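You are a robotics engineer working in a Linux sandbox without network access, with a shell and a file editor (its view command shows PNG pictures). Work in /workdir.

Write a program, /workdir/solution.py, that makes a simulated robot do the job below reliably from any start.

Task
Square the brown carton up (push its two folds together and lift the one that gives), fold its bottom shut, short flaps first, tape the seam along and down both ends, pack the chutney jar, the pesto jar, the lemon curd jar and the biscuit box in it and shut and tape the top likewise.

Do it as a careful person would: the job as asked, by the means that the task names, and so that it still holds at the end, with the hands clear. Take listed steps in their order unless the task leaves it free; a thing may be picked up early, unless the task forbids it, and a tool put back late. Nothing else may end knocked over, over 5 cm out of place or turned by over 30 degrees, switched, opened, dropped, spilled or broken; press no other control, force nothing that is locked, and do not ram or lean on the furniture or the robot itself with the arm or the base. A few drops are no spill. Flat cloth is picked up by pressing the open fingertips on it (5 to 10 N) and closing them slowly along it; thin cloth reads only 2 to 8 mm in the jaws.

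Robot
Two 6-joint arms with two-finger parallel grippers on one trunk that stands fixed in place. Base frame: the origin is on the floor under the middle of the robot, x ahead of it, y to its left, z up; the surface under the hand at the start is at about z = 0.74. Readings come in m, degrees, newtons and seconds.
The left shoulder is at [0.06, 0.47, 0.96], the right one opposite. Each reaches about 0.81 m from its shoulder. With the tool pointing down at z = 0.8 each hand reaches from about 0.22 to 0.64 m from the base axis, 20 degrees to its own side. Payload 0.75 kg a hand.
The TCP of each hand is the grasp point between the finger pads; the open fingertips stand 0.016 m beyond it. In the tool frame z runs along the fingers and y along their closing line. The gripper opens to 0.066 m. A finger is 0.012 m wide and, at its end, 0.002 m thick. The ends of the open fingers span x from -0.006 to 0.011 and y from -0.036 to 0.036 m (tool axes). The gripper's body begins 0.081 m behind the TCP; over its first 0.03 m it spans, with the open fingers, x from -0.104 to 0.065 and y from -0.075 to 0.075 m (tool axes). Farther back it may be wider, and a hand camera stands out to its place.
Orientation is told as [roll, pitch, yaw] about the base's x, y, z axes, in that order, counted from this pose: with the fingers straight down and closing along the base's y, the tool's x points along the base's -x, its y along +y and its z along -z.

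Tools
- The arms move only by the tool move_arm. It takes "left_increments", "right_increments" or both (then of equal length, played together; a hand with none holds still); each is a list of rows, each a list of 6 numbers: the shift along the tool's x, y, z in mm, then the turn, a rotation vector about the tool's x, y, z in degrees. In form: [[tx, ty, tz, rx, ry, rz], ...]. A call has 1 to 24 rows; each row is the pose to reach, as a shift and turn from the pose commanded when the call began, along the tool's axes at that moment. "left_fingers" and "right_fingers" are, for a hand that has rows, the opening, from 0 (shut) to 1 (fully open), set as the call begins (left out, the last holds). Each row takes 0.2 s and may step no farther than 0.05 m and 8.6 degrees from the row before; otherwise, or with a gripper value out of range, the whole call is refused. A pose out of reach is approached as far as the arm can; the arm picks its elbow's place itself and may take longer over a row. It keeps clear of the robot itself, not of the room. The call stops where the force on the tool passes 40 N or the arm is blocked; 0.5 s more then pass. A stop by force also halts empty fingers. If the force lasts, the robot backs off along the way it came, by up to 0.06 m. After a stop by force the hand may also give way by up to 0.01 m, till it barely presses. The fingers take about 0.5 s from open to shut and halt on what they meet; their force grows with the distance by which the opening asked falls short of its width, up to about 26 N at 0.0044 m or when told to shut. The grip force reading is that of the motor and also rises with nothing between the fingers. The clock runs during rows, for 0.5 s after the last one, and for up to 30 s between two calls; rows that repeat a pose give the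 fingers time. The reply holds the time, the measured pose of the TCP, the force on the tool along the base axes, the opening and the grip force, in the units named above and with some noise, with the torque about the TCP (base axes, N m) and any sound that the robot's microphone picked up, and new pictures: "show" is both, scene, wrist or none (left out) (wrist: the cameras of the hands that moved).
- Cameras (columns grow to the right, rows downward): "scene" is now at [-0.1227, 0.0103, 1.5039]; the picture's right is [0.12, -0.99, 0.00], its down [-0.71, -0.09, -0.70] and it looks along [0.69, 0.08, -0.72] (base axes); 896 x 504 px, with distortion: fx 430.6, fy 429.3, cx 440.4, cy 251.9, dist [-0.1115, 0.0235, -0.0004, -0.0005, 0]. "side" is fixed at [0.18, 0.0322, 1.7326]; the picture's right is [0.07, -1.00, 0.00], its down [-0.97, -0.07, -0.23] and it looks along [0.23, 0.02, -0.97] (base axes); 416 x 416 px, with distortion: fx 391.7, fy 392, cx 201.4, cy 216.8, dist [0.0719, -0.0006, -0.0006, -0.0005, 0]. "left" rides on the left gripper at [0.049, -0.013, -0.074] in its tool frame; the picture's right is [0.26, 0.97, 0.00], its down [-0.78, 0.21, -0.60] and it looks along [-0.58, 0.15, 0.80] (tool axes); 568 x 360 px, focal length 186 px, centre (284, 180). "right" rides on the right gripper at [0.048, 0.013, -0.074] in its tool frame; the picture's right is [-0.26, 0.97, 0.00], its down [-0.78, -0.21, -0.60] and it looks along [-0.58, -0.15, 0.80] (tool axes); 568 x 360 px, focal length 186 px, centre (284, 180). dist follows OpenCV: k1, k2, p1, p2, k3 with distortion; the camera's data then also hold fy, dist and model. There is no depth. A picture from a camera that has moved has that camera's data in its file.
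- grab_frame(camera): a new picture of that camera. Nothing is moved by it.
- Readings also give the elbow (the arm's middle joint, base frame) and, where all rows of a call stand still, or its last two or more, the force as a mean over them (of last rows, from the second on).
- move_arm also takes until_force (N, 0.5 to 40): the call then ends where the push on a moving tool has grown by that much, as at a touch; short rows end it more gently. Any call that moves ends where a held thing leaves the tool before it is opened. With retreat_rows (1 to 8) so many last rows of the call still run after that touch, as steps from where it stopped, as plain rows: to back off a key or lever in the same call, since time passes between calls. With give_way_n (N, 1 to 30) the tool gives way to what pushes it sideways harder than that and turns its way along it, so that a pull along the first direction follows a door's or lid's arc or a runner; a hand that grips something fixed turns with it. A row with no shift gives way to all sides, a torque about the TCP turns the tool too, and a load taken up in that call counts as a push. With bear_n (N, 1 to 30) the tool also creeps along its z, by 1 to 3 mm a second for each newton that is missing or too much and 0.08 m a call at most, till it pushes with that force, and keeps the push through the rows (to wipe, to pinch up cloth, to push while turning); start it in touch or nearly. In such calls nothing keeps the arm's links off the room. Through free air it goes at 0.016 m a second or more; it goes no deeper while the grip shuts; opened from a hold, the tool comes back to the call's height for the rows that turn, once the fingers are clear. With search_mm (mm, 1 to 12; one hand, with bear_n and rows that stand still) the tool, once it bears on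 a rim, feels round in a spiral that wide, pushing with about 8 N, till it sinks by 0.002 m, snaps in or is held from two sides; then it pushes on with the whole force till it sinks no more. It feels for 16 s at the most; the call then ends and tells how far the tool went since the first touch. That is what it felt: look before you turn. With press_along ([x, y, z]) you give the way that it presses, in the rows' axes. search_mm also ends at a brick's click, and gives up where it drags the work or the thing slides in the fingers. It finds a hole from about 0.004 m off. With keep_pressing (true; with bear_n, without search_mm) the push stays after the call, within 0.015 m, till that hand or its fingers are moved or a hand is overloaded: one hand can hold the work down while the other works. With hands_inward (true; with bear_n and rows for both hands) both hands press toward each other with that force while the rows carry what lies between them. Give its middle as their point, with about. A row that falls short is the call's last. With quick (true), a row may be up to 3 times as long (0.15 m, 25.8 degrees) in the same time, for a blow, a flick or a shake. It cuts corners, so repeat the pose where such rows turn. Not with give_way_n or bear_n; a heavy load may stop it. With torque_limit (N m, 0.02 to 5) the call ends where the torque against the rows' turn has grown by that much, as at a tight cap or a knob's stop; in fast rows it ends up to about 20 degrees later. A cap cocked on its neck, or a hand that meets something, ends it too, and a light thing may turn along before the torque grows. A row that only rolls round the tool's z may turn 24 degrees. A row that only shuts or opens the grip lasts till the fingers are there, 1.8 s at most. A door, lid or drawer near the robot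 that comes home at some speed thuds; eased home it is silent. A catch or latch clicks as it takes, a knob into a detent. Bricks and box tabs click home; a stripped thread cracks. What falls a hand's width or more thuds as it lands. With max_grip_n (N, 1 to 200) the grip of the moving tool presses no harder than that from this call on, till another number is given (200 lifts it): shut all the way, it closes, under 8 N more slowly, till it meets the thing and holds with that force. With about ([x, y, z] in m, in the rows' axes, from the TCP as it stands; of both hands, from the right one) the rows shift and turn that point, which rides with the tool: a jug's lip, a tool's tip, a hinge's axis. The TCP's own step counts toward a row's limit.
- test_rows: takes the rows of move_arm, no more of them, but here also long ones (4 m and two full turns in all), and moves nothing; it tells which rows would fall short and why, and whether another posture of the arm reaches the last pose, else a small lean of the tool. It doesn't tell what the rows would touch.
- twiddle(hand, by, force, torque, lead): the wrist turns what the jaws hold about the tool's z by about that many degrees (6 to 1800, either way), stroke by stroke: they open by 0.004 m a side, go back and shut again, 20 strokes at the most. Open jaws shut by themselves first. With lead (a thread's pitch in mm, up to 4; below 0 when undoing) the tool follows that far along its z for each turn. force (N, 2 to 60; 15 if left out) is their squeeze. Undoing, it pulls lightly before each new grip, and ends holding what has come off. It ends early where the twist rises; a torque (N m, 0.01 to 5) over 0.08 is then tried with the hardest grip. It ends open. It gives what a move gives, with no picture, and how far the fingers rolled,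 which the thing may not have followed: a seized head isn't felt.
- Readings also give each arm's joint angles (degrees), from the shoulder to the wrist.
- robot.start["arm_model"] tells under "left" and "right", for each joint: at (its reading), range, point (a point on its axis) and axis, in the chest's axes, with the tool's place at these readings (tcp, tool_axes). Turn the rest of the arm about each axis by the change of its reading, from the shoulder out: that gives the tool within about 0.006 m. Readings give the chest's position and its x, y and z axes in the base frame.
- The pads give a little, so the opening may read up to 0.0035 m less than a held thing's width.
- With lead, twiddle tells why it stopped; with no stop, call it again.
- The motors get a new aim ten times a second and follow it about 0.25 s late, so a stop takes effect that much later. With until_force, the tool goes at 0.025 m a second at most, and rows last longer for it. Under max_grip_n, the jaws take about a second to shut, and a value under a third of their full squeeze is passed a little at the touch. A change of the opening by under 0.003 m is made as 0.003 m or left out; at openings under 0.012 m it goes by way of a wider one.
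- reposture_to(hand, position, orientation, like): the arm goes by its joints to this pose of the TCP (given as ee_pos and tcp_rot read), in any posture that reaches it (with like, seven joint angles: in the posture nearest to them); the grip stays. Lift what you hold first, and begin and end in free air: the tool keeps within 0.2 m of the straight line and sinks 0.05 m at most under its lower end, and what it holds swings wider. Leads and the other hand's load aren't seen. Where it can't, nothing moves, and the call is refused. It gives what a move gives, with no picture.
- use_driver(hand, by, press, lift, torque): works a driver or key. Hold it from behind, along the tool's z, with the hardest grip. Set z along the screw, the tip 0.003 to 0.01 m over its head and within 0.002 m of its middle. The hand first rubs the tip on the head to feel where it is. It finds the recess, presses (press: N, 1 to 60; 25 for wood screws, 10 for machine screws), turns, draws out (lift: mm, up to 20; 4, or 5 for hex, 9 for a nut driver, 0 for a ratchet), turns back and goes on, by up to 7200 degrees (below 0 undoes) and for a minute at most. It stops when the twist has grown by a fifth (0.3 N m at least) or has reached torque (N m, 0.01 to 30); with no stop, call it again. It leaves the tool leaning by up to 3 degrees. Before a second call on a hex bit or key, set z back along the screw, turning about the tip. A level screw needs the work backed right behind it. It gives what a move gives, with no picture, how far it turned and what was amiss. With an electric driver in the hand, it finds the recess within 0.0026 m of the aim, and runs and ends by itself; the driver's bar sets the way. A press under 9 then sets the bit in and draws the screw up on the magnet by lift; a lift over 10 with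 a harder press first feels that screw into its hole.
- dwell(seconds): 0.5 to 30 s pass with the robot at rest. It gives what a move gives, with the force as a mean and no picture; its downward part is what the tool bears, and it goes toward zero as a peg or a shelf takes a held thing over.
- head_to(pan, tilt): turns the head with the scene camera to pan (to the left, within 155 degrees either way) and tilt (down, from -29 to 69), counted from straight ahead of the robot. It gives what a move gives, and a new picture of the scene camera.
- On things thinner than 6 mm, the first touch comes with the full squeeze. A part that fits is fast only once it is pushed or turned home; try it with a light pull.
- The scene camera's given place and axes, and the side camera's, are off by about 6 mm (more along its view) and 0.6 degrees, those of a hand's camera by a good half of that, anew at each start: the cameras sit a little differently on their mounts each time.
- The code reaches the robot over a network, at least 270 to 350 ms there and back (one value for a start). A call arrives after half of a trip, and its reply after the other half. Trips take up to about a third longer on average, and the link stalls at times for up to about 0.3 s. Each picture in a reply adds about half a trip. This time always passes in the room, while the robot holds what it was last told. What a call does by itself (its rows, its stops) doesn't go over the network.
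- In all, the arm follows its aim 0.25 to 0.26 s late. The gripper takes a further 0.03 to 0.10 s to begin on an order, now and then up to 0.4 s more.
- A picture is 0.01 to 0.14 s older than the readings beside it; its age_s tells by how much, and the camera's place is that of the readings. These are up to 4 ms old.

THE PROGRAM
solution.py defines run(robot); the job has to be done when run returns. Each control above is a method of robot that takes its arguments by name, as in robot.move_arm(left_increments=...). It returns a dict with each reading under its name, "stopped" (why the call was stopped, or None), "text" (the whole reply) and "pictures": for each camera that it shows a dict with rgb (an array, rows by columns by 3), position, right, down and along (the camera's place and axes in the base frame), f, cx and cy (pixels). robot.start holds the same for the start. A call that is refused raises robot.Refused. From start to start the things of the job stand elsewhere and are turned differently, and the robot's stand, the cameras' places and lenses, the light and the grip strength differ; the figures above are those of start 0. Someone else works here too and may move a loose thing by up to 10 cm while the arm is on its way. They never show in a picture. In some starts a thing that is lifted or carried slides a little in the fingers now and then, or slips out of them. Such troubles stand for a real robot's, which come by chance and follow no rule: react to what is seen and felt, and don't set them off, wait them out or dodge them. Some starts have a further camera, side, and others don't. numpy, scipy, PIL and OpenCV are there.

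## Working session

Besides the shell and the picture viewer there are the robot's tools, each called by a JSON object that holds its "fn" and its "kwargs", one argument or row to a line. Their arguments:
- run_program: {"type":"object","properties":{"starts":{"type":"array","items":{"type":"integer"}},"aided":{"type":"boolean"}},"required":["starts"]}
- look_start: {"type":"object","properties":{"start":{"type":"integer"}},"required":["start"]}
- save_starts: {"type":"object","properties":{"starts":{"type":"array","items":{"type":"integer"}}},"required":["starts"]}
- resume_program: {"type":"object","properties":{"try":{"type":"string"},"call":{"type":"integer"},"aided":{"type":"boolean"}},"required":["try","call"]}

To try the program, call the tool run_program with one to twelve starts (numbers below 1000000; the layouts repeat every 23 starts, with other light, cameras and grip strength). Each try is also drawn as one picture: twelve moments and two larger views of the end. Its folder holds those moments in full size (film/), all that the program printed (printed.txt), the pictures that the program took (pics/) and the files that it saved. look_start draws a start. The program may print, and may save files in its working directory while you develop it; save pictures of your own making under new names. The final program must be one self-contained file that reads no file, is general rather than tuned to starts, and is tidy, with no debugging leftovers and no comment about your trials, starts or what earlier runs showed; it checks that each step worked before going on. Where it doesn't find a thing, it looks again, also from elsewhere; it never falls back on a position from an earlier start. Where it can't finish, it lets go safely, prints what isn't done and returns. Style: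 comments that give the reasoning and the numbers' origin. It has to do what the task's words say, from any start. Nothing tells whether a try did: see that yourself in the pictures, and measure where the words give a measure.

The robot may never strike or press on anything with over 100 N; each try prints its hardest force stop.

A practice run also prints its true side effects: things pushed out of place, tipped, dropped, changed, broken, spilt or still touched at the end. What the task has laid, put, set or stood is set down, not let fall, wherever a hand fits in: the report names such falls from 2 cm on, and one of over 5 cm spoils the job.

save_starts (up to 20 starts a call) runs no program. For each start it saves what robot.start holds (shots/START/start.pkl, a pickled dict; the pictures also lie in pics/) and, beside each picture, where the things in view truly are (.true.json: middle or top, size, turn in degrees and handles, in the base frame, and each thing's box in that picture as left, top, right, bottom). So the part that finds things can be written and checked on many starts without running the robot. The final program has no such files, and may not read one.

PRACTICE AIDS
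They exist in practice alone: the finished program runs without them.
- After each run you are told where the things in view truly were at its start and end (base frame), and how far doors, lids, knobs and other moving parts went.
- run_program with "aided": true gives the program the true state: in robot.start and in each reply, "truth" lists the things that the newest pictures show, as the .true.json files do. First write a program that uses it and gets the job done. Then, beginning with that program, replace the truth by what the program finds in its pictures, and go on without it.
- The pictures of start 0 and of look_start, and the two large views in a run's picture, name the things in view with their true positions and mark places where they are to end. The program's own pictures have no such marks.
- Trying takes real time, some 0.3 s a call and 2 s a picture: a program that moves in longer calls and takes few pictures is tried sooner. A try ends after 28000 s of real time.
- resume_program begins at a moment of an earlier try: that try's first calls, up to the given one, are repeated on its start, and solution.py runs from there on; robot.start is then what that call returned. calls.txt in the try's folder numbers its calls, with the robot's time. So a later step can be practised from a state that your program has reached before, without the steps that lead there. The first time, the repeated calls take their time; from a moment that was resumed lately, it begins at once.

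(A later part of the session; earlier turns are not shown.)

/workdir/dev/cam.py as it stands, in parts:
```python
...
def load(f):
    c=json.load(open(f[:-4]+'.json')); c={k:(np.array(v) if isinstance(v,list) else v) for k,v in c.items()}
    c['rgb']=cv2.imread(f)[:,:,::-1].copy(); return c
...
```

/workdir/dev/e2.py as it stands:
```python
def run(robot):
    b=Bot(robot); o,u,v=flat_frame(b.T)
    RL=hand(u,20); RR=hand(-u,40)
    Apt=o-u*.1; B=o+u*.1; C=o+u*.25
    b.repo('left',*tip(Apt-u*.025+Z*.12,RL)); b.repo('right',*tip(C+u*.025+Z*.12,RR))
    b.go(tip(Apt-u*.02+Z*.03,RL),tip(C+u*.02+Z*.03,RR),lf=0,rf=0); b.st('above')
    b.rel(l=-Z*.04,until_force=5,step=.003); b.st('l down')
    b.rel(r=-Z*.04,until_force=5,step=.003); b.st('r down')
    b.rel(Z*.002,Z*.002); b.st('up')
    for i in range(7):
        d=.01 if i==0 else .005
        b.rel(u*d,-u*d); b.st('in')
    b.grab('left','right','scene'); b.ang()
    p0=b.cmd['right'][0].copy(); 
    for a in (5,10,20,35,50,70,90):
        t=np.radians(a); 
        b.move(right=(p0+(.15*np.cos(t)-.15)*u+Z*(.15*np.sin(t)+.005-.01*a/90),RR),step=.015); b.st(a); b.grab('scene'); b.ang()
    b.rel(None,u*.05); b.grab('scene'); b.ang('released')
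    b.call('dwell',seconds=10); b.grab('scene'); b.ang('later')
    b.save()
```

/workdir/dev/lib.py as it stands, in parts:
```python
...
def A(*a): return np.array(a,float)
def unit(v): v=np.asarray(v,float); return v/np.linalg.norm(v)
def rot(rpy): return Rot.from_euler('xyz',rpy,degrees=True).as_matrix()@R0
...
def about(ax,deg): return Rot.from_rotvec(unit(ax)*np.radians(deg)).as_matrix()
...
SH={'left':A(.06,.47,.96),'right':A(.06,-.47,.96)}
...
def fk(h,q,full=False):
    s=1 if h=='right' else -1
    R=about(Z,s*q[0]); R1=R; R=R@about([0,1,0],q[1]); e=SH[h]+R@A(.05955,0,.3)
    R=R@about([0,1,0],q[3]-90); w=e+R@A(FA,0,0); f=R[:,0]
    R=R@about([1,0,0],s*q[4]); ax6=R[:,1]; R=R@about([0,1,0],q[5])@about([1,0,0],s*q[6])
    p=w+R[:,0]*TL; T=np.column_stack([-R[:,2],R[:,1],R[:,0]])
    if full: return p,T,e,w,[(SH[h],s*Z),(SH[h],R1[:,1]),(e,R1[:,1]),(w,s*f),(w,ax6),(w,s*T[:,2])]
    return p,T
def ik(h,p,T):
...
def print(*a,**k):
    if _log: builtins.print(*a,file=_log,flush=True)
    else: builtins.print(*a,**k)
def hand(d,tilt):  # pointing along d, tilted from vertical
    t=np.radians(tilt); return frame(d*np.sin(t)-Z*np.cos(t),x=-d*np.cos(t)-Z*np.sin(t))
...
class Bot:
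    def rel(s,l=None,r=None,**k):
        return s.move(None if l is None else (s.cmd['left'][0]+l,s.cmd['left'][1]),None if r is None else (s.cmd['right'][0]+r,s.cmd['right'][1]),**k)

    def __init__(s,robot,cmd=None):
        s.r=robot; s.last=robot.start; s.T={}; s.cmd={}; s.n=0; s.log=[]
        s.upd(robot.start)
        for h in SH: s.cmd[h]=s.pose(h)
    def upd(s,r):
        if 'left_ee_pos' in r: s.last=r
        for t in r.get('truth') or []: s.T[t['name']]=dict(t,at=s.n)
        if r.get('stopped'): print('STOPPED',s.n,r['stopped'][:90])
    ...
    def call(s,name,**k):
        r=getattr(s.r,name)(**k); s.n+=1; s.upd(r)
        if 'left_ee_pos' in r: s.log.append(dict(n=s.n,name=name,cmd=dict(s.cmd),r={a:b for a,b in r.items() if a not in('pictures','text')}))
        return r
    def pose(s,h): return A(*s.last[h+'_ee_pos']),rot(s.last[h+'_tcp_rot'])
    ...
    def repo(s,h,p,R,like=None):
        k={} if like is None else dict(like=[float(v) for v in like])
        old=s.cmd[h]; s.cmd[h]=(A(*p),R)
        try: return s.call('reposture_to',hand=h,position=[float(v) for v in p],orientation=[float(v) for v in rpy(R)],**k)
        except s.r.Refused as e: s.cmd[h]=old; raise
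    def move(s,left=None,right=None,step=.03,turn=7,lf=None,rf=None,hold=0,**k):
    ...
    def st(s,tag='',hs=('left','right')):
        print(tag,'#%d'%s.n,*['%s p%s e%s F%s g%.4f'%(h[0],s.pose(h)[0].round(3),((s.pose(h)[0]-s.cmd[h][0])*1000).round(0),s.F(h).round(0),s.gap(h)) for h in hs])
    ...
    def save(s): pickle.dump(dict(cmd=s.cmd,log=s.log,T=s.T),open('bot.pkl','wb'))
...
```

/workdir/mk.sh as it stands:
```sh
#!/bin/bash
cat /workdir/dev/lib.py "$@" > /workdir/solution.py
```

```bash
cd /workdir; ./L | head; cat > dev/an1.py <<'EOF'
import sys,glob; sys.path.insert(0,'/workdir/dev')
from lib import *
L=pickle.load(open(sorted(glob.glob('/workdir/runs/*/bot.pkl'))[-1],'rb'))['log']
I=[0,1,3,4,5,6]
for h in ('right',):
    pq=None
    for e in L[:52]:
        q=A(*e['r'][h+'_joint angles']); s=ik(h,*e['cmd'][h])
        if not s: continue
        qc=min(s,key=lambda x:np.abs(x-q).sum())
        ax=fk(h,q,True); J=np.array([np.r_[np.cross(a,ax[0]-p),a] for p,a in ax[4]])
        tau=J@np.r_[e['r'][h+'_wrist_force'],e['r'][h+'_moment']]
        if pq is not None: print(e['n'],e['name'][:2],'dq',(q-pq)[I].round(1),'err',(qc-q)[I].round(1),'tau',tau.round(2))
        pq=q
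EOF
python3 dev/an1.py
```

```text
/workdir/runs/008_start1/ 23:58
2 re dq [ -6.4 -16.6  18.9  -0.2  -1.5 -43.3] err [-0.2 -1.6  0.2  0.  -0.3 -0.1] tau [-0.   -0.16 -2.6   0.07 -1.54  0.01]
3 mo dq [ 0.5 -1.   0.3  1.5 -0.3 -2.8] err [ 0.1 -1.5  0.1  0.2 -0.3 -0.3] tau [-0.08 -0.23 -2.91 -0.05 -1.68  0.01]
4 mo dq [-0.6  0.   0.2  1.4  2.2 -3.3] err [-0.1 -1.5  0.3  0.1  0.1 -0.4] tau [ 0.03 -0.16 -2.15  0.   -1.58 -0.03]
5 mo dq [-7.   2.1 -1.4  3.1 -0.7 -9.1] err [-0.3 -0.1 -1.2  0.5 -0.1 -0.4] tau [ 0.1   0.19  2.36 -0.15  1.69 -0.01]
6 mo dq [-0.6 -1.1  1.9  1.2 -0.9  2.5] err [-0.4 -1.5  0.1  0.2 -0.4 -0. ] tau [ 0.22 -0.46 -2.77  0.25 -1.48 -0.03]
7 mo dq [-0.1 -0.1  0.1  0.1 -0.1  0. ] err [-0.3 -1.4 -0.   0.1 -0.3 -0. ] tau [ 0.14 -0.2  -2.59  0.17 -1.5  -0.03]
8 mo dq [-0.2 -0.5  0.1 -0.2 -0.5  0.1] err [-0.2 -1.3 -0.2 -0.1  0.   0. ] tau [-0.27  0.   -2.51  0.06 -1.54 -0.02]
9 mo dq [ 0.   0.   0.1  0.2 -0.1  0.3] err [ 0.1 -0.4 -0.4  0.2 -0.1  0.1] tau [ 0.25 -0.05 -0.31  0.1  -0.12 -0.01]
10 mo dq [ 0.1  0.   0.1  0.  -0.2  0.6] err [ 0.3 -1.1 -0.2 -0.  -0.2  0.3] tau [-0.37  0.11 -1.86 -0.07 -1.14 -0.01]
11 mo dq [ 0.7  1.8 -2.3  0.3  0.9  4.4] err [ 0.2  0.1 -1.6  0.2  0.7  0.2] tau [ 0.55  0.45  2.28  0.02  1.17 -0.06]
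12 mo dq [ 2.5 -0.7 -0.9  0.1  0.5  5.6] err [ 0.2 -1.7 -1.1 -0.2  0.2  0.7] tau [ 0.01  1.33  0.82 -0.03 -0.29  0.01]
13 mo dq [ 0.2 -2.4  4.8 -0.3 -6.3 -1.7] err [ 0.3 -1.4 -0.1 -0.1 -0.3 -0.2] tau [-0.26 -0.49 -2.98  0.18 -1.67  0.04]
14 mo dq [ 4.3 -1.9  4.1 -3.2 -2.7  1.7] err [ 0.5 -1.1 -0.2 -0.2 -0.2  0.4] tau [-0.31 -0.   -2.39  0.02 -1.41 -0.02]
15 mo dq [ 0.3 -0.1  0.1 -0.2 -0.1  0.2] err [ 0.2 -1.  -0.3  0.  -0.1  0.2] tau [-0.1   0.24 -2.04  0.11 -1.36 -0.  ]
16 mo dq [-0.9 -0.2  0.9  0.8 -0.7 -1.2] err [ 0.1 -1.3 -0.2 -0.  -0.4  0.2] tau [-0.08  0.04 -2.47 -0.   -1.52 -0.03]
17 mo dq [-0.2 -0.1  0.  -0.3 -0.3 -0.6] err [-0.1 -0.7 -0.4 -0.  -0.1 -0.3] tau [ 0.11 -0.14 -2.25  0.22 -1.26  0.02]
18 mo dq [-0.2  0.   0.1  0.5  0.7 -0.4] err [-0.2 -0.7 -1.1  0.2  0.3 -0.3] tau [ 0.06  1.08  1.39 -0.16  0.18 -0.04]
19 re dq [ 0.   0.  -0.1  0.   0.1  0. ] err [-0.2 -0.7 -1.   0.2  0.2 -0.3] tau [ 0.32  0.8   1.18  0.04  0.23 -0.03]
20 re dq [ -6.7  18.5  -6.5  37.2 -42.7 -54.9] err [-0.2 -0.3 -1.   0.8 -0.2 -0.6] tau [ 0.77 -0.42  1.72 -0.19  1.18 -0.06]
21 mo dq [ 2.5  0.   0.6 -3.8  0.4  2.9] err [ 0.1 -1.  -0.2  0.2  0.3 -0. ] tau [-0.24  0.18 -1.13  0.17 -0.77  0.06]
22 mo dq [ -1.2   0.8   1.8   9.    0.  -13.6] err [-0.  -0.2  0.2  0.9 -0.6 -0.5] tau [-0.12 -1.18 -1.01  0.09 -0.06 -0.05]
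23 mo dq [-4.3 -0.9 -0.8  4.3  4.1 -5.5] err [-0.1 -1.8 -0.9  0.5  0.2 -0.2] tau [-0.04  2.63  1.73 -0.43 -0.03 -0.07]
24 mo dq [ 0.1 -0.1 -0.1 -3.  -2.9  4.4] err [ 0.2 -1.  -1.1 -0.7 -0.2  0.7] tau [ 0.12  0.63  1.58 -0.2   0.74  0.02]
25 mo dq [ 0.1  0.  -0.1  0.  -0.1  0. ] err [ 0.1 -1.  -1.  -0.7 -0.1  0.7] tau [-0.01  0.88  1.83 -0.21  0.77  0.07]
26 mo dq [ 0.2  0.   0.   0.  -0.8 -0.5] err [ 0.2 -1.  -0.5 -0.2 -0.2 -0. ] tau [-0.23  0.17 -0.44  0.02 -0.12 -0.02]
27 mo dq [ 0.3  0.   0.   0.8 -1.3 -0.8] err [ 0.1 -0.5  0.   0.8 -0.3 -0.6] tau [-0.44 -1.83 -1.69  0.18 -0.35 -0.02]
28 mo dq [ 0.5  0.1  1.4  2.1 -1.2 -1.9] err [ 0.2 -1.2 -0.   1.2 -0.5 -0.9] tau [-0.15  0.36 -1.14  0.06 -0.45 -0.07]
29 mo dq [  0.3   0.2   2.3  12.9  -5.6 -13.2] err [ 0.4 -0.2 -0.1  0.1 -0.5  0.4] tau [-0.34 -1.54 -1.44  0.11 -0.16 -0.05]
30 mo dq [  1.3   2.5   4.6  30.2  -1.9 -28.2] err [ 0.3 -0.1  0.2  2.3 -0.2 -1.8] tau [-0.05 -1.58 -1.45  0.13  0.22 -0.05]
31 mo dq [ 1.6  0.1  0.6  8.2 -2.  -3.4] err [ 0.3 -0.7 -0.   0.8 -0.3 -0.3] tau [-0.11 -0.37 -1.31  0.07  0.11 -0.08]
32 mo dq [ -0.5   0.   -1.6 -11.8   1.1  15.2] err [-0.1 -0.3 -1.  -1.1  0.2  1.2] tau [ 0.65 -0.57  1.32 -0.11  0.3   0.06]
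33 mo dq [ 0.   0.  -0.1 -0.1  0.   0. ] err [-0.1 -0.3 -0.9 -1.   0.2  1.2] tau [ 0.22 -1.07  1.32 -0.11  0.25  0.05]
34 mo dq [-0.6  0.1 -0.9 -3.4  0.9  3. ] err [-0.2 -0.2 -1.   0.7  0.6 -0.6] tau [ 0.37 -0.14  1.88 -0.2   0.25  0.06]
35 mo dq [ 0.7  0.   0.   1.8 -0.5 -1.9] err [ 0.2 -0.9 -0.2 -0.  -0.4  0.4] tau [ 0.24 -0.32 -0.96  0.05  0.14 -0.07]
36 mo dq [ 0.1 -0.1 -0.5 -5.9 -0.3  5.9] err [-0.1 -0.9 -1.  -0.9 -0.1  1.1] tau [ 0.36  0.15  1.17 -0.12  0.44  0.02]
37 re dq [-0.1  0.  -0.1 -0.4  0.   0.2] err [-0.  -0.9 -0.9 -0.5 -0.1  0.9] tau [-0.46  0.74  1.38 -0.14  0.07  0.03]
38 re dq [-21.  -38.1  34.4 -90.3  30.  134.8] err [-0.  -0.7  0.  -0.4  0.3  0.5] tau [-0.01 -0.27 -2.29 -0.07 -1.5   0.04]
39 mo dq [-3.  -4.2  2.7  2.8  1.5 -1.4] err [-0.2 -0.9  0.1  0.2  0.3 -0.1] tau [ 0.13 -0.41 -2.59 -0.1  -1.65 -0.04]
40 mo dq [ 1.7  3.6 -4.6 -3.7  3.7  5.3] err [-0.1 -0.2 -1.2 -0.1  0.7 -0.3] tau [-0.35  0.61  1.98 -0.02  0.69  0.05]
41 mo dq [-4.1  3.3 -3.6  1.8  2.8 -3.6] err [-0.6  0.  -1.2  0.2  0.6 -0.3] tau [ 0.15  0.71  2.43  0.13  0.92 -0.06]
42 mo dq [ 1.3 -1.   1.6  3.7 -0.4 -2.2] err [-0.5 -1.3  0.   0.5  0.  -1. ] tau [ 0.21 -0.01 -1.89  0.07 -1.05  0.  ]
43 mo dq [0.  0.  0.1 0.2 0.  0. ] err [-0.5 -1.3 -0.1  0.3  0.  -1. ] tau [ 0.03 -0.24 -2.29 -0.11 -1.13 -0.02]
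44 mo dq [ 0.4  0.   0.   0.  -0.1  0.8] err [-0.2 -0.7 -0.3  0.  -0.2 -0.1] tau [-0.13 -0.04  0.01 -0.16  0.26 -0.02]
45 mo dq [ 1.1  0.2  0.1  0.4 -0.7  0.9] err [-0.2  0.  -0.1  0.1 -0.1 -0.4] tau [ 0.07 -0.47 -0.49 -0.02  0.24 -0.03]
46 mo dq [ 1.   0.   0.1 -0.3  0.2  1.2] err [-0.1 -0.3 -0.4 -0.1  0.9 -0.3] tau [-0.06 -0.64 -1.66 -0.03 -0.9   0.01]
47 mo dq [-3.5  4.8 -4.2  1.3  3.6 -3.5] err [-0.6 -0.1 -1.4  0.3  0.9 -0.6] tau [ 0.06  0.81  2.31 -0.05  0.77 -0.08]
48 mo dq [-1.6  0.1  1.8 -1.1  0.2 -3.7] err [-0.8 -1.1  0.3 -0.3  0.5 -0.6] tau [ 0.13 -0.14 -1.66  0.21 -1.25  0.05]
49 mo dq [ 2.   0.  -0.1 -2.6 -1.9  4.3] err [-0.3 -0.3 -0.8 -0.3 -0.2 -0.1] tau [-0.23  0.58  2.25  0.02  1.29  0.04]
50 mo dq [ 0.4  4.2 -3.5  3.1 -0.9  1.3] err [ 0.1 -0.1 -0.9  0.2 -0.1  0.1] tau [ 0.01  0.56  2.35 -0.12  1.42 -0.08]
51 mo dq [ 0.1  0.1 -0.1  0.1 -0.1  0.1] err [ 0.  -0.2 -0.8  0.1  0.  -0. ] tau [-0.06  0.5   2.33 -0.13  1.4  -0.06]
52 mo dq [ 0.2  0.1 -0.2  0.3  0.3  0.5] err [-0.  -0.3 -0.8  0.2  0.4 -0. ] tau [-0.02  0.65  2.08 -0.06  0.77 -0.03]
```

```bash
cd /workdir; cat > dev/an2.py <<'EOF'
import sys,glob; sys.path.insert(0,'/workdir/dev')
from lib import *
I=[0,1,3,4,5,6]
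for f in sys.argv[1:]:
  L=pickle.load(open(glob.glob('/workdir/runs/'+f+'*/bot.pkl')[0],'rb'))['log']
  for h in SH:
    pq=None; D=[]
    for e in L:
        q=A(*e['r'][h+'_joint angles']); s=ik(h,*e['cmd'][h])
        if not s: continue
        qc=min(s,key=lambda x:np.abs(x-q).sum())
        p,T,el,w,_=fk(h,q,True); hd=about(Z,q[0]*(1 if h=='right' else -1))[:,0]
        r=lambda x:(x-SH[h])@hd
        if pq is not None and e['name']=='move_arm' and abs(q[5])>15: D.append(np.r_[(q-pq)[I],(qc-q)[I],r(el),r(w),r(p)])
        pq=q
    D=np.array(D)
    for j in range(6):
        m=np.abs(D[:,j])>.6
        g=[np.ones(len(D)),np.sign(D[:,j])]
        X=np.array(g).T[m]; c=np.linalg.lstsq(X,D[m,6+j],rcond=None)[0]
        o=''
        if j in(1,2):
            X2=np.c_[X,(D[:,13]*.5+D[:,14]*.5-(D[:,12] if j==2 else 0))[m]]; c2=np.linalg.lstsq(X2,D[m,6+j],rcond=None)[0]; o=(c2.round(2),np.std(X2@c2-D[m,6+j]).round(2))
        print(h,j,m.sum(),c.round(2),np.std(X@c-D[m,6+j]).round(2),o)
EOF
python3 dev/an2.py 008
python3 - <<'EOF'
s=open('/workdir/dev/e2.py').read()
s=s.replace("""    b.rel(l=-Z*.04,until_force=5,step=.003); b.st('l down')
    b.rel(r=-Z*.04,until_force=5,step=.003); b.st('r down')
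    b.rel(Z*.002,Z*.002); b.st('up')""","""    for h in SH:
        b.move(**{h:b.cmd[h]},hold=12,bear_n=2,press_along=list(b.cmd[h][1].T@-Z)); b.st(h+' down')
        b.cmd[h]=b.pose(h)
    b.rel(Z*.003,Z*.003); b.st('up')""")
open('/workdir/dev/e2.py','w').write(s)
EOF
./mk.sh dev/e2.py
```

```text
left 0 43 [-0.03  0.2 ] 0.25 
left 1 28 [-0.69  0.53] 0.25 (array([-0.22,  0.56, -1.35]), np.float64(0.22))
left 2 36 [-0.38  0.53] 0.32 (array([-0.55,  0.53,  0.58]), np.float64(0.32))
left 3 50 [-0.13  0.34] 0.44 
left 4 45 [-0.11  0.18] 0.29 
left 5 55 [0.18 0.27] 0.41 
right 0 41 [-0.1   0.17] 0.26 
right 1 31 [-0.78  0.63] 0.26 (array([-0.13,  0.63, -1.86]), np.float64(0.21))
right 2 33 [-0.55  0.58] 0.2 (array([-0.66,  0.58,  0.39]), np.float64(0.2))
right 3 48 [0.09 0.3 ] 0.53 
right 4 44 [-0.02  0.32] 0.26 
right 5 55 [-0.06  0.26] 0.47 
```

{"fn": "run_program", "kwargs": {
  "starts": [0],
  "aided": true
}}

```text
start 0: the program ran to its end; ended at 52 s after 35 calls; force stops 0; side effects: none; picture: runs/009_start0/film.png
truly, at the start (base frame, m): brown carton middle [0.358, 0.006, 0.742], turned -72.0 degrees; chutney jar middle [0.684, 0.192, 0.778], turned 73.0 degrees; brown carton inside top [0.316, -0.008, 0.818], turned -72.0 degrees; pesto jar middle [0.605, 0.204, 0.778], turned 82.0 degrees; lemon curd jar middle [0.526, 0.217, 0.778], turned 91.0 degrees; biscuit box middle [0.447, 0.229, 0.774], turned 81.0 degrees; brown carton back bottom flap middle [0.319, -0.164, 0.751], turned to 0.0 degrees (shut 90.0, open 0.0); brown carton back wall middle [0.404, -0.137, 0.751], turned to 178.0 degrees (shut 90.0, open 0.0); brown carton front bottom flap middle [0.274, -0.021, 0.742], turned to 0.0 degrees (shut 90.0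, open 0.0); brown carton left bottom flap middle [0.27, 0.004, 0.748], turned to 0.0 degrees (shut 90.0, open 0.0); brown carton left wall middle [0.351, 0.03, 0.748], turned to 2.0 degrees (shut 90.0, open 0.0); brown carton back top flap middle [0.488, -0.11, 0.751], turned to 0.0 degrees (shut 90.0, open 0.0); brown carton front top flap middle [0.443, 0.033, 0.742], turned to 0.0 degrees (shut 90.0, open 0.0); brown carton left top flap middle [0.432, 0.055, 0.748], turned to 0.0 degrees (shut 90.0, open 0.0); pantry tray middle [0.558, 0.212, 0.746], turned 81.0 degrees
truly, at the end (base frame, m): brown carton middle [0.352, 0.027, 0.742], turned -73.0 degrees; chutney jar middle [0.684, 0.192, 0.778], turned 73.0 degrees; brown carton inside top [0.31, 0.013, 0.818], turned -73.0 degrees; pesto jar middle [0.605, 0.204, 0.778], turned 82.0 degrees; lemon curd jar middle [0.526, 0.217, 0.778], turned 91.0 degrees; biscuit box middle [0.447, 0.229, 0.774], turned 81.0 degrees; brown carton left wall middle [0.345, 0.051, 0.748], turned to 2.0 degrees (shut 90.0, open 0.0); brown carton left top flap middle [0.426, 0.076, 0.748], turned to 0.0 degrees (shut 90.0, open 0.0); brown carton left bottom flap middle [0.264, 0.025, 0.748], turned to 0.0 degrees (shut 90.0, open 0.0); brown carton front top flap middle [0.437, 0.053, 0.742], turned to 0.0 degrees (shut 90.0, open 0.0); brown carton front bottom flap middle [0.267, 0.0, 0.742], turned to 0.0 degrees (shut 90.0, open 0.0); brown carton back wall middle [0.397, -0.117, 0.751], turned to 178.0 degrees (shut 90.0, open 0.0); brown carton back bottom flap middle [0.312, -0.143, 0.751], turned to 0.0 degrees (shut 90.0, open 0.0); brown carton back top flap middle [0.481, -0.09, 0.751], turned to 0.0 degrees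 (shut 90.0, open 0.0); pantry tray middle [0.558, 0.212, 0.746], turned 81.0 degrees; leaflet middle [0.766, -0.109, 0.873], turned -94.0 degrees
truly, parts that move: brown carton back bottom flap turns from 90 (shut) to 0 (open) degrees: 0 at the start, 0 to 0 on the way, 0 at the end; brown carton back wall turns from 90 (shut) to 0 (open) degrees: 178 at the start, 178 to 178 on the way, 178 at the end; brown carton front bottom flap turns from 90 (shut) to 0 (open) degrees: 0 at the start, 0 to 0 on the way, 0 at the end; brown carton left bottom flap turns from 90 (shut) to 0 (open) degrees: 0 at the start, 0 to 0 on the way, 0 at the end; brown carton left wall turns from 90 (shut) to 0 (open) degrees: 2 at the start, 2 to 2 on the way, 2 at the end; brown carton back top flap turns from 90 (shut) to 0 (open) degrees: 0 at the start, 0 to 0 on the way, 0 at the end; brown carton front top flap turns from 90 (shut) to 0 (open) degrees: 0 at the start, 0 to 0 on the way, 0 at the end; brown carton left top flap turns from 90 (shut) to 0 (open) degrees: 0 at the start, 0 to 0 on the way, 0 at the end
```

```bash
cd /workdir; W=250 ./L; dev/mont.py last scene 1 5 340,170,660,420 1:
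```

```text
/workdir/runs/009_start0/ 00:05
above #4 l p[0.319 0.126 0.783] e[-2.  3. -3.] F[-3.  4.  2.] g0.0000 r p[ 0.442 -0.262  0.778] e[-5. -3. -8.] F[-0. -2.  1.] g0.0000
left down #5 l p[0.318 0.126 0.77 ] e[ -2.   3. -17.] F[-1.  1.  3.] g0.0000 r p[ 0.443 -0.262  0.778] e[-5. -3. -8.] F[ 0. -1.  1.] g0.0000
right down #6 l p[0.318 0.126 0.769] e[ 0. -0. -0.] F[-1.  1.  4.] g0.0000 r p[ 0.442 -0.261  0.768] e[ -6.  -2. -18.] F[-4. -1.  2.] g0.0000
up #7 l p[0.318 0.127 0.769] e[-0.  0. -3.] F[-0.  0. -1.] g0.0000 r p[ 0.442 -0.261  0.767] e[ 0.  0. -3.] F[-3. -1.  2.] g0.0000
in #8 l p[0.321 0.12  0.772] e[-0.  3. -0.] F[-4.  4.  1.] g0.0000 r p[ 0.44  -0.252  0.767] e[ 1. -1. -4.] F[ 1. -1. -0.] g0.0000
in #9 l p[0.323 0.115 0.772] e[ 0.  3. -0.] F[-3.  5.  1.] g0.0000 r p[ 0.439 -0.247  0.767] e[ 1. -0. -3.] F[ 0. -0.  0.] g0.0000
in #10 l p[0.326 0.11  0.772] e[ 1.  2. -1.] F[-5.  5.  2.] g0.0000 r p[ 0.438 -0.243  0.767] e[ 3. -1. -4.] F[ 4.  1. -1.] g0.0000
in #11 l p[0.326 0.105 0.772] e[-0.  3. -1.] F[-5.  5.  2.] g0.0000 r p[ 0.437 -0.238  0.767] e[ 3. -1. -4.] F[ 4.  0. -0.] g0.0000
in #12 l p[0.328 0.1   0.771] e[ 0.  2. -1.] F[-3.  5.  2.] g0.0000 r p[ 0.435 -0.234  0.767] e[ 2. -2. -4.] F[ 2. -1. -1.] g0.0000
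in #13 l p[0.328 0.095 0.771] e[-1.  2. -1.] F[-4.  6.  2.] g0.0000 r p[ 0.434 -0.23   0.767] e[ 3. -2. -4.] F[ 3.  0. -0.] g0.0000
in #14 l p[0.33  0.091 0.771] e[-0.  3. -2.] F[-4.  6.  2.] g0.0000 r p[ 0.432 -0.225  0.767] e[ 3. -2. -4.] F[ 2. -0. -0.] g0.0000
 #17 baB=0 bw=178 frB=0 leB=0 lw=2 baT=0 frT=0 leT=0 rw=2 riB=-0 riT=-0 | c [0.352, 0.027, 0.742] -73.0 0 17
5 #18 l p[0.331 0.09  0.771] e[ 0.  2. -1.] F[-4.  5.  2.] g0.0000 r p[ 0.432 -0.223  0.777] e[  2.  -0. -11.] F[ 6.  2. -6.] g0.0000
 #19 baB=0 bw=178 frB=0 leB=0 lw=2 frT=0 leT=0 rw=2 riB=-0 riT=-0 | c [0.352, 0.027, 0.742] -73.0 0 19
10 #20 l p[0.331 0.09  0.771] e[ 0.  2. -1.] F[-3.  5.  2.] g0.0000 r p[ 0.432 -0.221  0.79 ] e[  3.  -0. -11.] F[ 6.  3. -5.] g0.0000
 #21 baB=0 bw=178 frB=0 leB=0 lw=2 frT=0 leT=0 rw=2 riB=-0 riT=-0 | c [0.352, 0.027, 0.742] -73.0 0 21
20 #22 l p[0.331 0.09  0.771] e[ 0.  1. -1.] F[-2.  4.  1.] g0.0000 r p[ 0.429 -0.216  0.815] e[  2.  -1. -10.] F[ 7.  3. -5.] g0.0000
 #23 baB=0 bw=178 frB=0 leB=0 lw=2 frT=0 leT=0 rw=2 riB=-0 riT=-0 | c [0.352, 0.027, 0.742] -73.0 0 23
35 #24 l p[0.331 0.09  0.771] e[ 0.  1. -2.] F[-3.  4.  1.] g0.0000 r p[ 0.42  -0.199  0.844] e[ -1.  -2. -14.] F[ 2.  0. -4.] g0.0000
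 #25 baB=0 bw=178 frB=0 leB=0 lw=2 frT=0 leT=0 rw=2 riB=-0 riT=-0 | c [0.352, 0.027, 0.742] -73.0 0 25
50 #26 l p[0.331 0.09  0.771] e[ 0.  1. -2.] F[-3.  3.  2.] g0.0000 r p[ 0.411 -0.174  0.871] e[ -2.  -2. -14.] F[-0.  1. -4.] g0.0000
 #27 baB=0 bw=178 frB=0 leB=0 lw=2 frT=0 leT=0 rw=2 riB=-0 riT=-0 | c [0.352, 0.027, 0.742] -73.0 0 27
70 #28 l p[0.331 0.089 0.771] e[ 0.  1. -2.] F[-2.  3.  2.] g0.0000 r p[ 0.397 -0.132  0.894] e[ -2.  -3. -15.] F[ 2.  0. -5.] g0.0000
 #29 baB=0 bw=178 frB=0 leB=0 lw=2 baT=0 frT=0 leT=0 rw=2 riB=-0 riT=-0 | c [0.352, 0.027, 0.742] -73.0 0 29
90 #30 l p[0.331 0.089 0.771] e[ 0.  1. -2.] F[-2.  3.  1.] g0.0000 r p[ 0.383 -0.082  0.911] e[-1. -2. -4.] F[-6. -5. -0.] g0.0000
 #31 baB=0 bw=178 frB=0 leB=0 lw=2 baT=0 frT=0 leT=0 rw=2 riB=-0 | c [0.352, 0.027, 0.742] -73.0 0 31
released #33 baB=0 bw=178 frB=0 leB=0 lw=2 baT=0 frT=0 leT=0 rw=2 riB=-0 | c [0.352, 0.027, 0.742] -73.0 0 33
later #35 baB=0 bw=178 frB=0 leB=0 lw=2 baT=0 frT=0 leT=0 rw=2 riB=-0 | c [0.352, 0.027, 0.742] -73.0 0 35
/workdir/runs/009_start0 10 (1600, 500)
```

View /workdir/v/m.png

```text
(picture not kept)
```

```bash
cd /workdir; cat > dev/an3.py <<'EOF'
import sys,glob; sys.path.insert(0,'/workdir/dev')
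from lib import *
I=[0,1,3,4,5,6]
L=pickle.load(open(glob.glob('/workdir/runs/008*/bot.pkl')[0],'rb'))['log']
for hyp in (0,1,2):
  for h in SH:
    pq=None; D=[]; c=None
    for e in L:
        q=A(*e['r'][h+'_joint angles'])
        if c is None or (e['name']=='reposture_to' and np.abs(e['cmd'][h][0]-pe['cmd'][h][0]).sum()>0): c=e['cmd'][h]
        elif e['name']=='move_arm':
            p0,Rc=pe['cmd'][h]; t=Rc.T@(e['cmd'][h][0]-p0); dR=Rc.T@e['cmd'][h][1]
            Rm=rot(pe['r'][h+'_tcp_rot']); pm=A(*pe['r'][h+'_ee_pos'])
            if hyp==0: c=(c[0]+c[1]@t,c[1]@dR)
            if hyp==1: c=(c[0]+Rm@t,Rm@dR@Rm.T@c[1])
            if hyp==2: c=(c[0]+Rm@t,Rm@dR)
        pe=e
        s=ik(h,*c)
        if not s: continue
        qc=min(s,key=lambda x:np.abs(x-q).sum())
        if pq is not None and e['name']=='move_arm' and abs(q[5])>25: D.append(np.r_[(q-pq)[I],(qc-q)[I]])
        pq=q
    D=np.array(D); o=[]
    for j in range(6):
        m=np.abs(D[:,j])>.6
        X=np.array([np.ones(len(D)),np.sign(D[:,j])]).T[m]; c=np.linalg.lstsq(X,D[m,6+j],rcond=None)[0]
        o.append(np.std(X@c-D[m,6+j]).round(2))
    print(hyp,h,A(*o))
EOF
python3 dev/an3.py
cat > dev/e3.py <<'EOF'
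def run(robot):
    b=Bot(robot); h='right'; I=[0,1,3,4,5,6]
    P=(A(.4,-.3,.95),hand(A(1,0,0),0)); Q=(A(.35,-.1,1.0),hand(unit(A(1,1,0)),40)); S=(A(.55,-.4,1.0),hand(unit(A(1,0,0)),20))
    b.repo(h,*P)
    def e(t):
        q=b.q(h); qc=min(ik(h,*b.cmd[h]),key=lambda x:np.abs(x-q).sum()); print(t,(qc-q)[I].round(1),((b.pose(h)[0]-b.cmd[h][0])*1000).round(1))
    for i in range(5):
        for t,w in(('Q',Q),('S',S),('P',P)):
            b.move(right=w); e(t)
    for i in range(4):
        b.move(right=P,hold=3); e('still')
    for i in range(3):
        b.call('dwell',seconds=3); e('dwell')
    for i in range(10):
        b.rel(r=A(0,.003,0)); e('+y')
    b.save()
EOF
./mk.sh dev/e3.py
```

```text
0 left [0.25 0.25 0.32 0.44 0.29 0.41]
0 right [0.26 0.26 0.21 0.42 0.27 0.36]
1 left [0.28 0.24 0.32 0.4  0.28 0.45]
1 right [0.26 0.24 0.2  0.43 0.26 0.38]
2 left [0.31 0.56 0.51 1.37 0.66 1.7 ]
2 right [0.28 0.88 0.67 1.15 0.92 1.33]
```

{"fn": "run_program", "kwargs": {
  "starts": [1],
  "aided": true
}}

```text
start 1: the program ran to its end; ended at 75 s after 33 calls; force stops 0; side effects: none; picture: runs/010_start1/film.png
truly, at the start (base frame, m): brown carton middle [0.42, -0.156, 0.742], turned -81.0 degrees; chutney jar middle [0.479, 0.147, 0.778], turned -77.0 degrees; brown carton inside top [0.376, -0.163, 0.818], turned -81.0 degrees; pesto jar middle [0.554, 0.175, 0.778], turned -68.0 degrees; lemon curd jar middle [0.629, 0.203, 0.778], turned -59.0 degrees; biscuit box middle [0.704, 0.232, 0.774], turned -69.0 degrees; brown carton left wall middle [0.416, -0.131, 0.748], turned to 2.0 degrees (shut 90.0, open 0.0); brown carton left bottom flap middle [0.333, -0.145, 0.748], turned to 0.0 degrees (shut 90.0, open 0.0);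 brown carton front bottom flap middle [0.333, -0.171, 0.742], turned to 0.0 degrees (shut 90.0, open 0.0); brown carton left top flap middle [0.5, -0.117, 0.748], turned to 0.0 degrees (shut 90.0, open 0.0); brown carton front top flap middle [0.508, -0.141, 0.742], turned to 0.0 degrees (shut 90.0, open 0.0); brown carton back wall middle [0.445, -0.304, 0.751], turned to 178.0 degrees (shut 90.0, open 0.0); brown carton back bottom flap middle [0.357, -0.318, 0.751], turned to 0.0 degrees (shut 90.0, open 0.0); brown carton back top flap middle [0.533, -0.289, 0.751], turned to 0.0 degrees (shut 90.0, open 0.0); pantry tray middle [0.599, 0.192, 0.746], turned -69.0 degrees; yellow napkin middle [0.471, 0.499, 0.742], its own corners [[0.65, 0.323, 0.74], [0.65, 0.677, 0.74], [0.29, 0.673, 0.74], [0.29, 0.324, 0.74]], 100% lying open
truly, at the end (base frame, m): brown carton middle [0.42, -0.156, 0.742], turned -81.0 degrees; chutney jar middle [0.479, 0.147, 0.778], turned -77.0 degrees; brown carton inside top [0.376, -0.163, 0.818], turned -81.0 degrees; pesto jar middle [0.554, 0.175, 0.778], turned -68.0 degrees; lemon curd jar middle [0.629, 0.203, 0.778], turned -59.0 degrees; biscuit box middle [0.704, 0.232, 0.774], turned -69.0 degrees; brown carton back wall middle [0.445, -0.304, 0.751], turned to 178.0 degrees (shut 90.0, open 0.0); brown carton back bottom flap middle [0.357, -0.318, 0.751], turned to 0.0 degrees (shut 90.0, open 0.0); brown carton back top flap middle [0.533, -0.289, 0.751], turned to 0.0 degrees (shut 90.0, open 0.0); brown carton front bottom flap middle [0.333, -0.171, 0.742], turned to 0.0 degrees (shut 90.0, open 0.0); brown carton left wall middle [0.416, -0.131, 0.748], turned to 2.0 degrees (shut 90.0, open 0.0); brown carton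 left bottom flap middle [0.333, -0.145, 0.748], turned to 0.0 degrees (shut 90.0, open 0.0); brown carton front top flap middle [0.508, -0.141, 0.742], turned to 0.0 degrees (shut 90.0, open 0.0); brown carton left top flap middle [0.5, -0.117, 0.748], turned to 0.0 degrees (shut 90.0, open 0.0); pantry tray middle [0.599, 0.192, 0.746], turned -69.0 degrees; red tape gun middle [0.482, -0.516, 0.769], turned -9.0 degrees
truly, parts that move: brown carton left wall turns from 90 (shut) to 0 (open) degrees: 2 at the start, 2 to 2 on the way, 2 at the end; brown carton left bottom flap turns from 90 (shut) to 0 (open) degrees: 0 at the start, 0 to 0 on the way, 0 at the end; brown carton front bottom flap turns from 90 (shut) to 0 (open) degrees: 0 at the start, 0 to 0 on the way, 0 at the end; brown carton left top flap turns from 90 (shut) to 0 (open) degrees: 0 at the start, 0 to 0 on the way, 0 at the end; brown carton front top flap turns from 90 (shut) to 0 (open) degrees: 0 at the start, 0 to 0 on the way, 0 at the end; brown carton back wall turns from 90 (shut) to 0 (open) degrees: 178 at the start, 178 to 178 on the way, 178 at the end; brown carton back bottom flap turns from 90 (shut) to 0 (open) degrees: 0 at the start, 0 to 0 on the way, 0 at the end; brown carton back top flap turns from 90 (shut) to 0 (open) degrees: 0 at the start, 0 to 0 on the way, 0 at the end
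```

```bash
cd /workdir; ./L
```

```text
/workdir/runs/010_start1/ 00:09
Q [ 0.1 -0.8 -0.2 -0.3 -0.4  0.1] [-0.3 -1.7 -9.5]
S [ 0.2 -0.1 -1.4 -0.2  0.2  0.5] [-4.8 -2.  -8.9]
P [-0.  -1.4 -0.6  0.2  0.7 -0. ] [ -0.8  -0.8 -11.8]
Q [ 0.2 -0.3 -0.1 -0.6 -0.9  0.6] [-0.9 -2.6 -5. ]
S [ 0.1 -0.2 -1.1 -0.2  0.2  0.4] [-3.9 -1.4 -8.6]
P [ 0.3 -1.2 -0.5  0.1  0.5  0.2] [ -0.4  -2.4 -10.7]
Q [-0.1 -0.7  0.1 -0.3 -1.1 -0.1] [-1.9 -1.2 -8.1]
S [ 0.2 -0.1 -1.8 -0.3  1.1  0.3] [ -3.7  -1.9 -11.2]
P [ 0.1 -1.9  0.1  0.2  0.7  0.2] [  2.7  -0.3 -12.4]
Q [ 0.1 -0.8  0.1 -0.4 -0.8  0.1] [ 0.1 -1.7 -7.8]
S [ 0.   0.4 -1.8 -0.3  0.3  0.2] [-6.4 -0.7 -7.6]
P [ 0.3 -1.4 -0.6  0.   0.8  0.7] [  0.   -2.  -12.3]
Q [ 0.3 -0.5 -0.4 -0.7 -0.5  0.5] [-0.1 -3.4 -8.4]
S [ 0.  -0.3 -0.8 -0.1 -0.1  0.3] [-3.4 -0.9 -7.6]
P [-0.1 -1.3 -0.   0.1  0.2  0.2] [-0.1  0.5 -8.8]
still [-0.1 -1.3 -0.2  0.1  0.2  0.1] [-0.8  0.2 -9. ]
still [-0.1 -1.2 -0.2  0.1  0.2  0.1] [-1.1  0.1 -8.9]
still [-0.1 -1.2 -0.3  0.1  0.2  0.1] [-1.3 -0.1 -9. ]
still [-0.1 -1.1 -0.3  0.1  0.2  0.1] [-1.6 -0.1 -8.9]
dwell [-0.1 -1.1 -0.4  0.1  0.1  0.1] [-2.1 -0.1 -8.7]
dwell [-0.1 -1.  -0.4  0.1  0.1  0.1] [-2.4 -0.1 -8.5]
dwell [-0.1 -0.9 -0.5  0.1  0.1  0.1] [-2.7 -0.2 -8.3]
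+y [ 0.1 -0.6 -0.9  0.1  0.2  0.3] [-3.  -2.2 -8.3]
+y [ 0.2 -0.4 -1.   0.1  0.3  0.4] [-3.4 -2.9 -7.4]
+y [ 0.2 -0.1 -1.1  0.1  0.4  0.4] [-3.4 -3.3 -6.2]
+y [ 0.1  0.  -1.1  0.   0.2  0.2] [-4.2 -2.8 -5. ]
+y [ 0.2 -0.  -1.2  0.   0.2  0.2] [-4.3 -3.5 -6. ]
+y [ 0.1 -0.1 -1.   0.   0.1  0.2] [-3.8 -3.2 -5.4]
+y [ 0.1 -0.2 -1.   0.   0.2  0.2] [-3.3 -3.4 -6.3]
+y [ 0.2 -0.4 -1.1  0.   0.3  0.2] [-2.9 -3.3 -7.4]
+y [ 0.3 -0.3 -1.   0.   0.3  0.3] [-2.6 -3.7 -6.7]
+y [ 0.3 -0.2 -1.2  0.   0.3  0.4] [-3.3 -4.1 -7.1]
```

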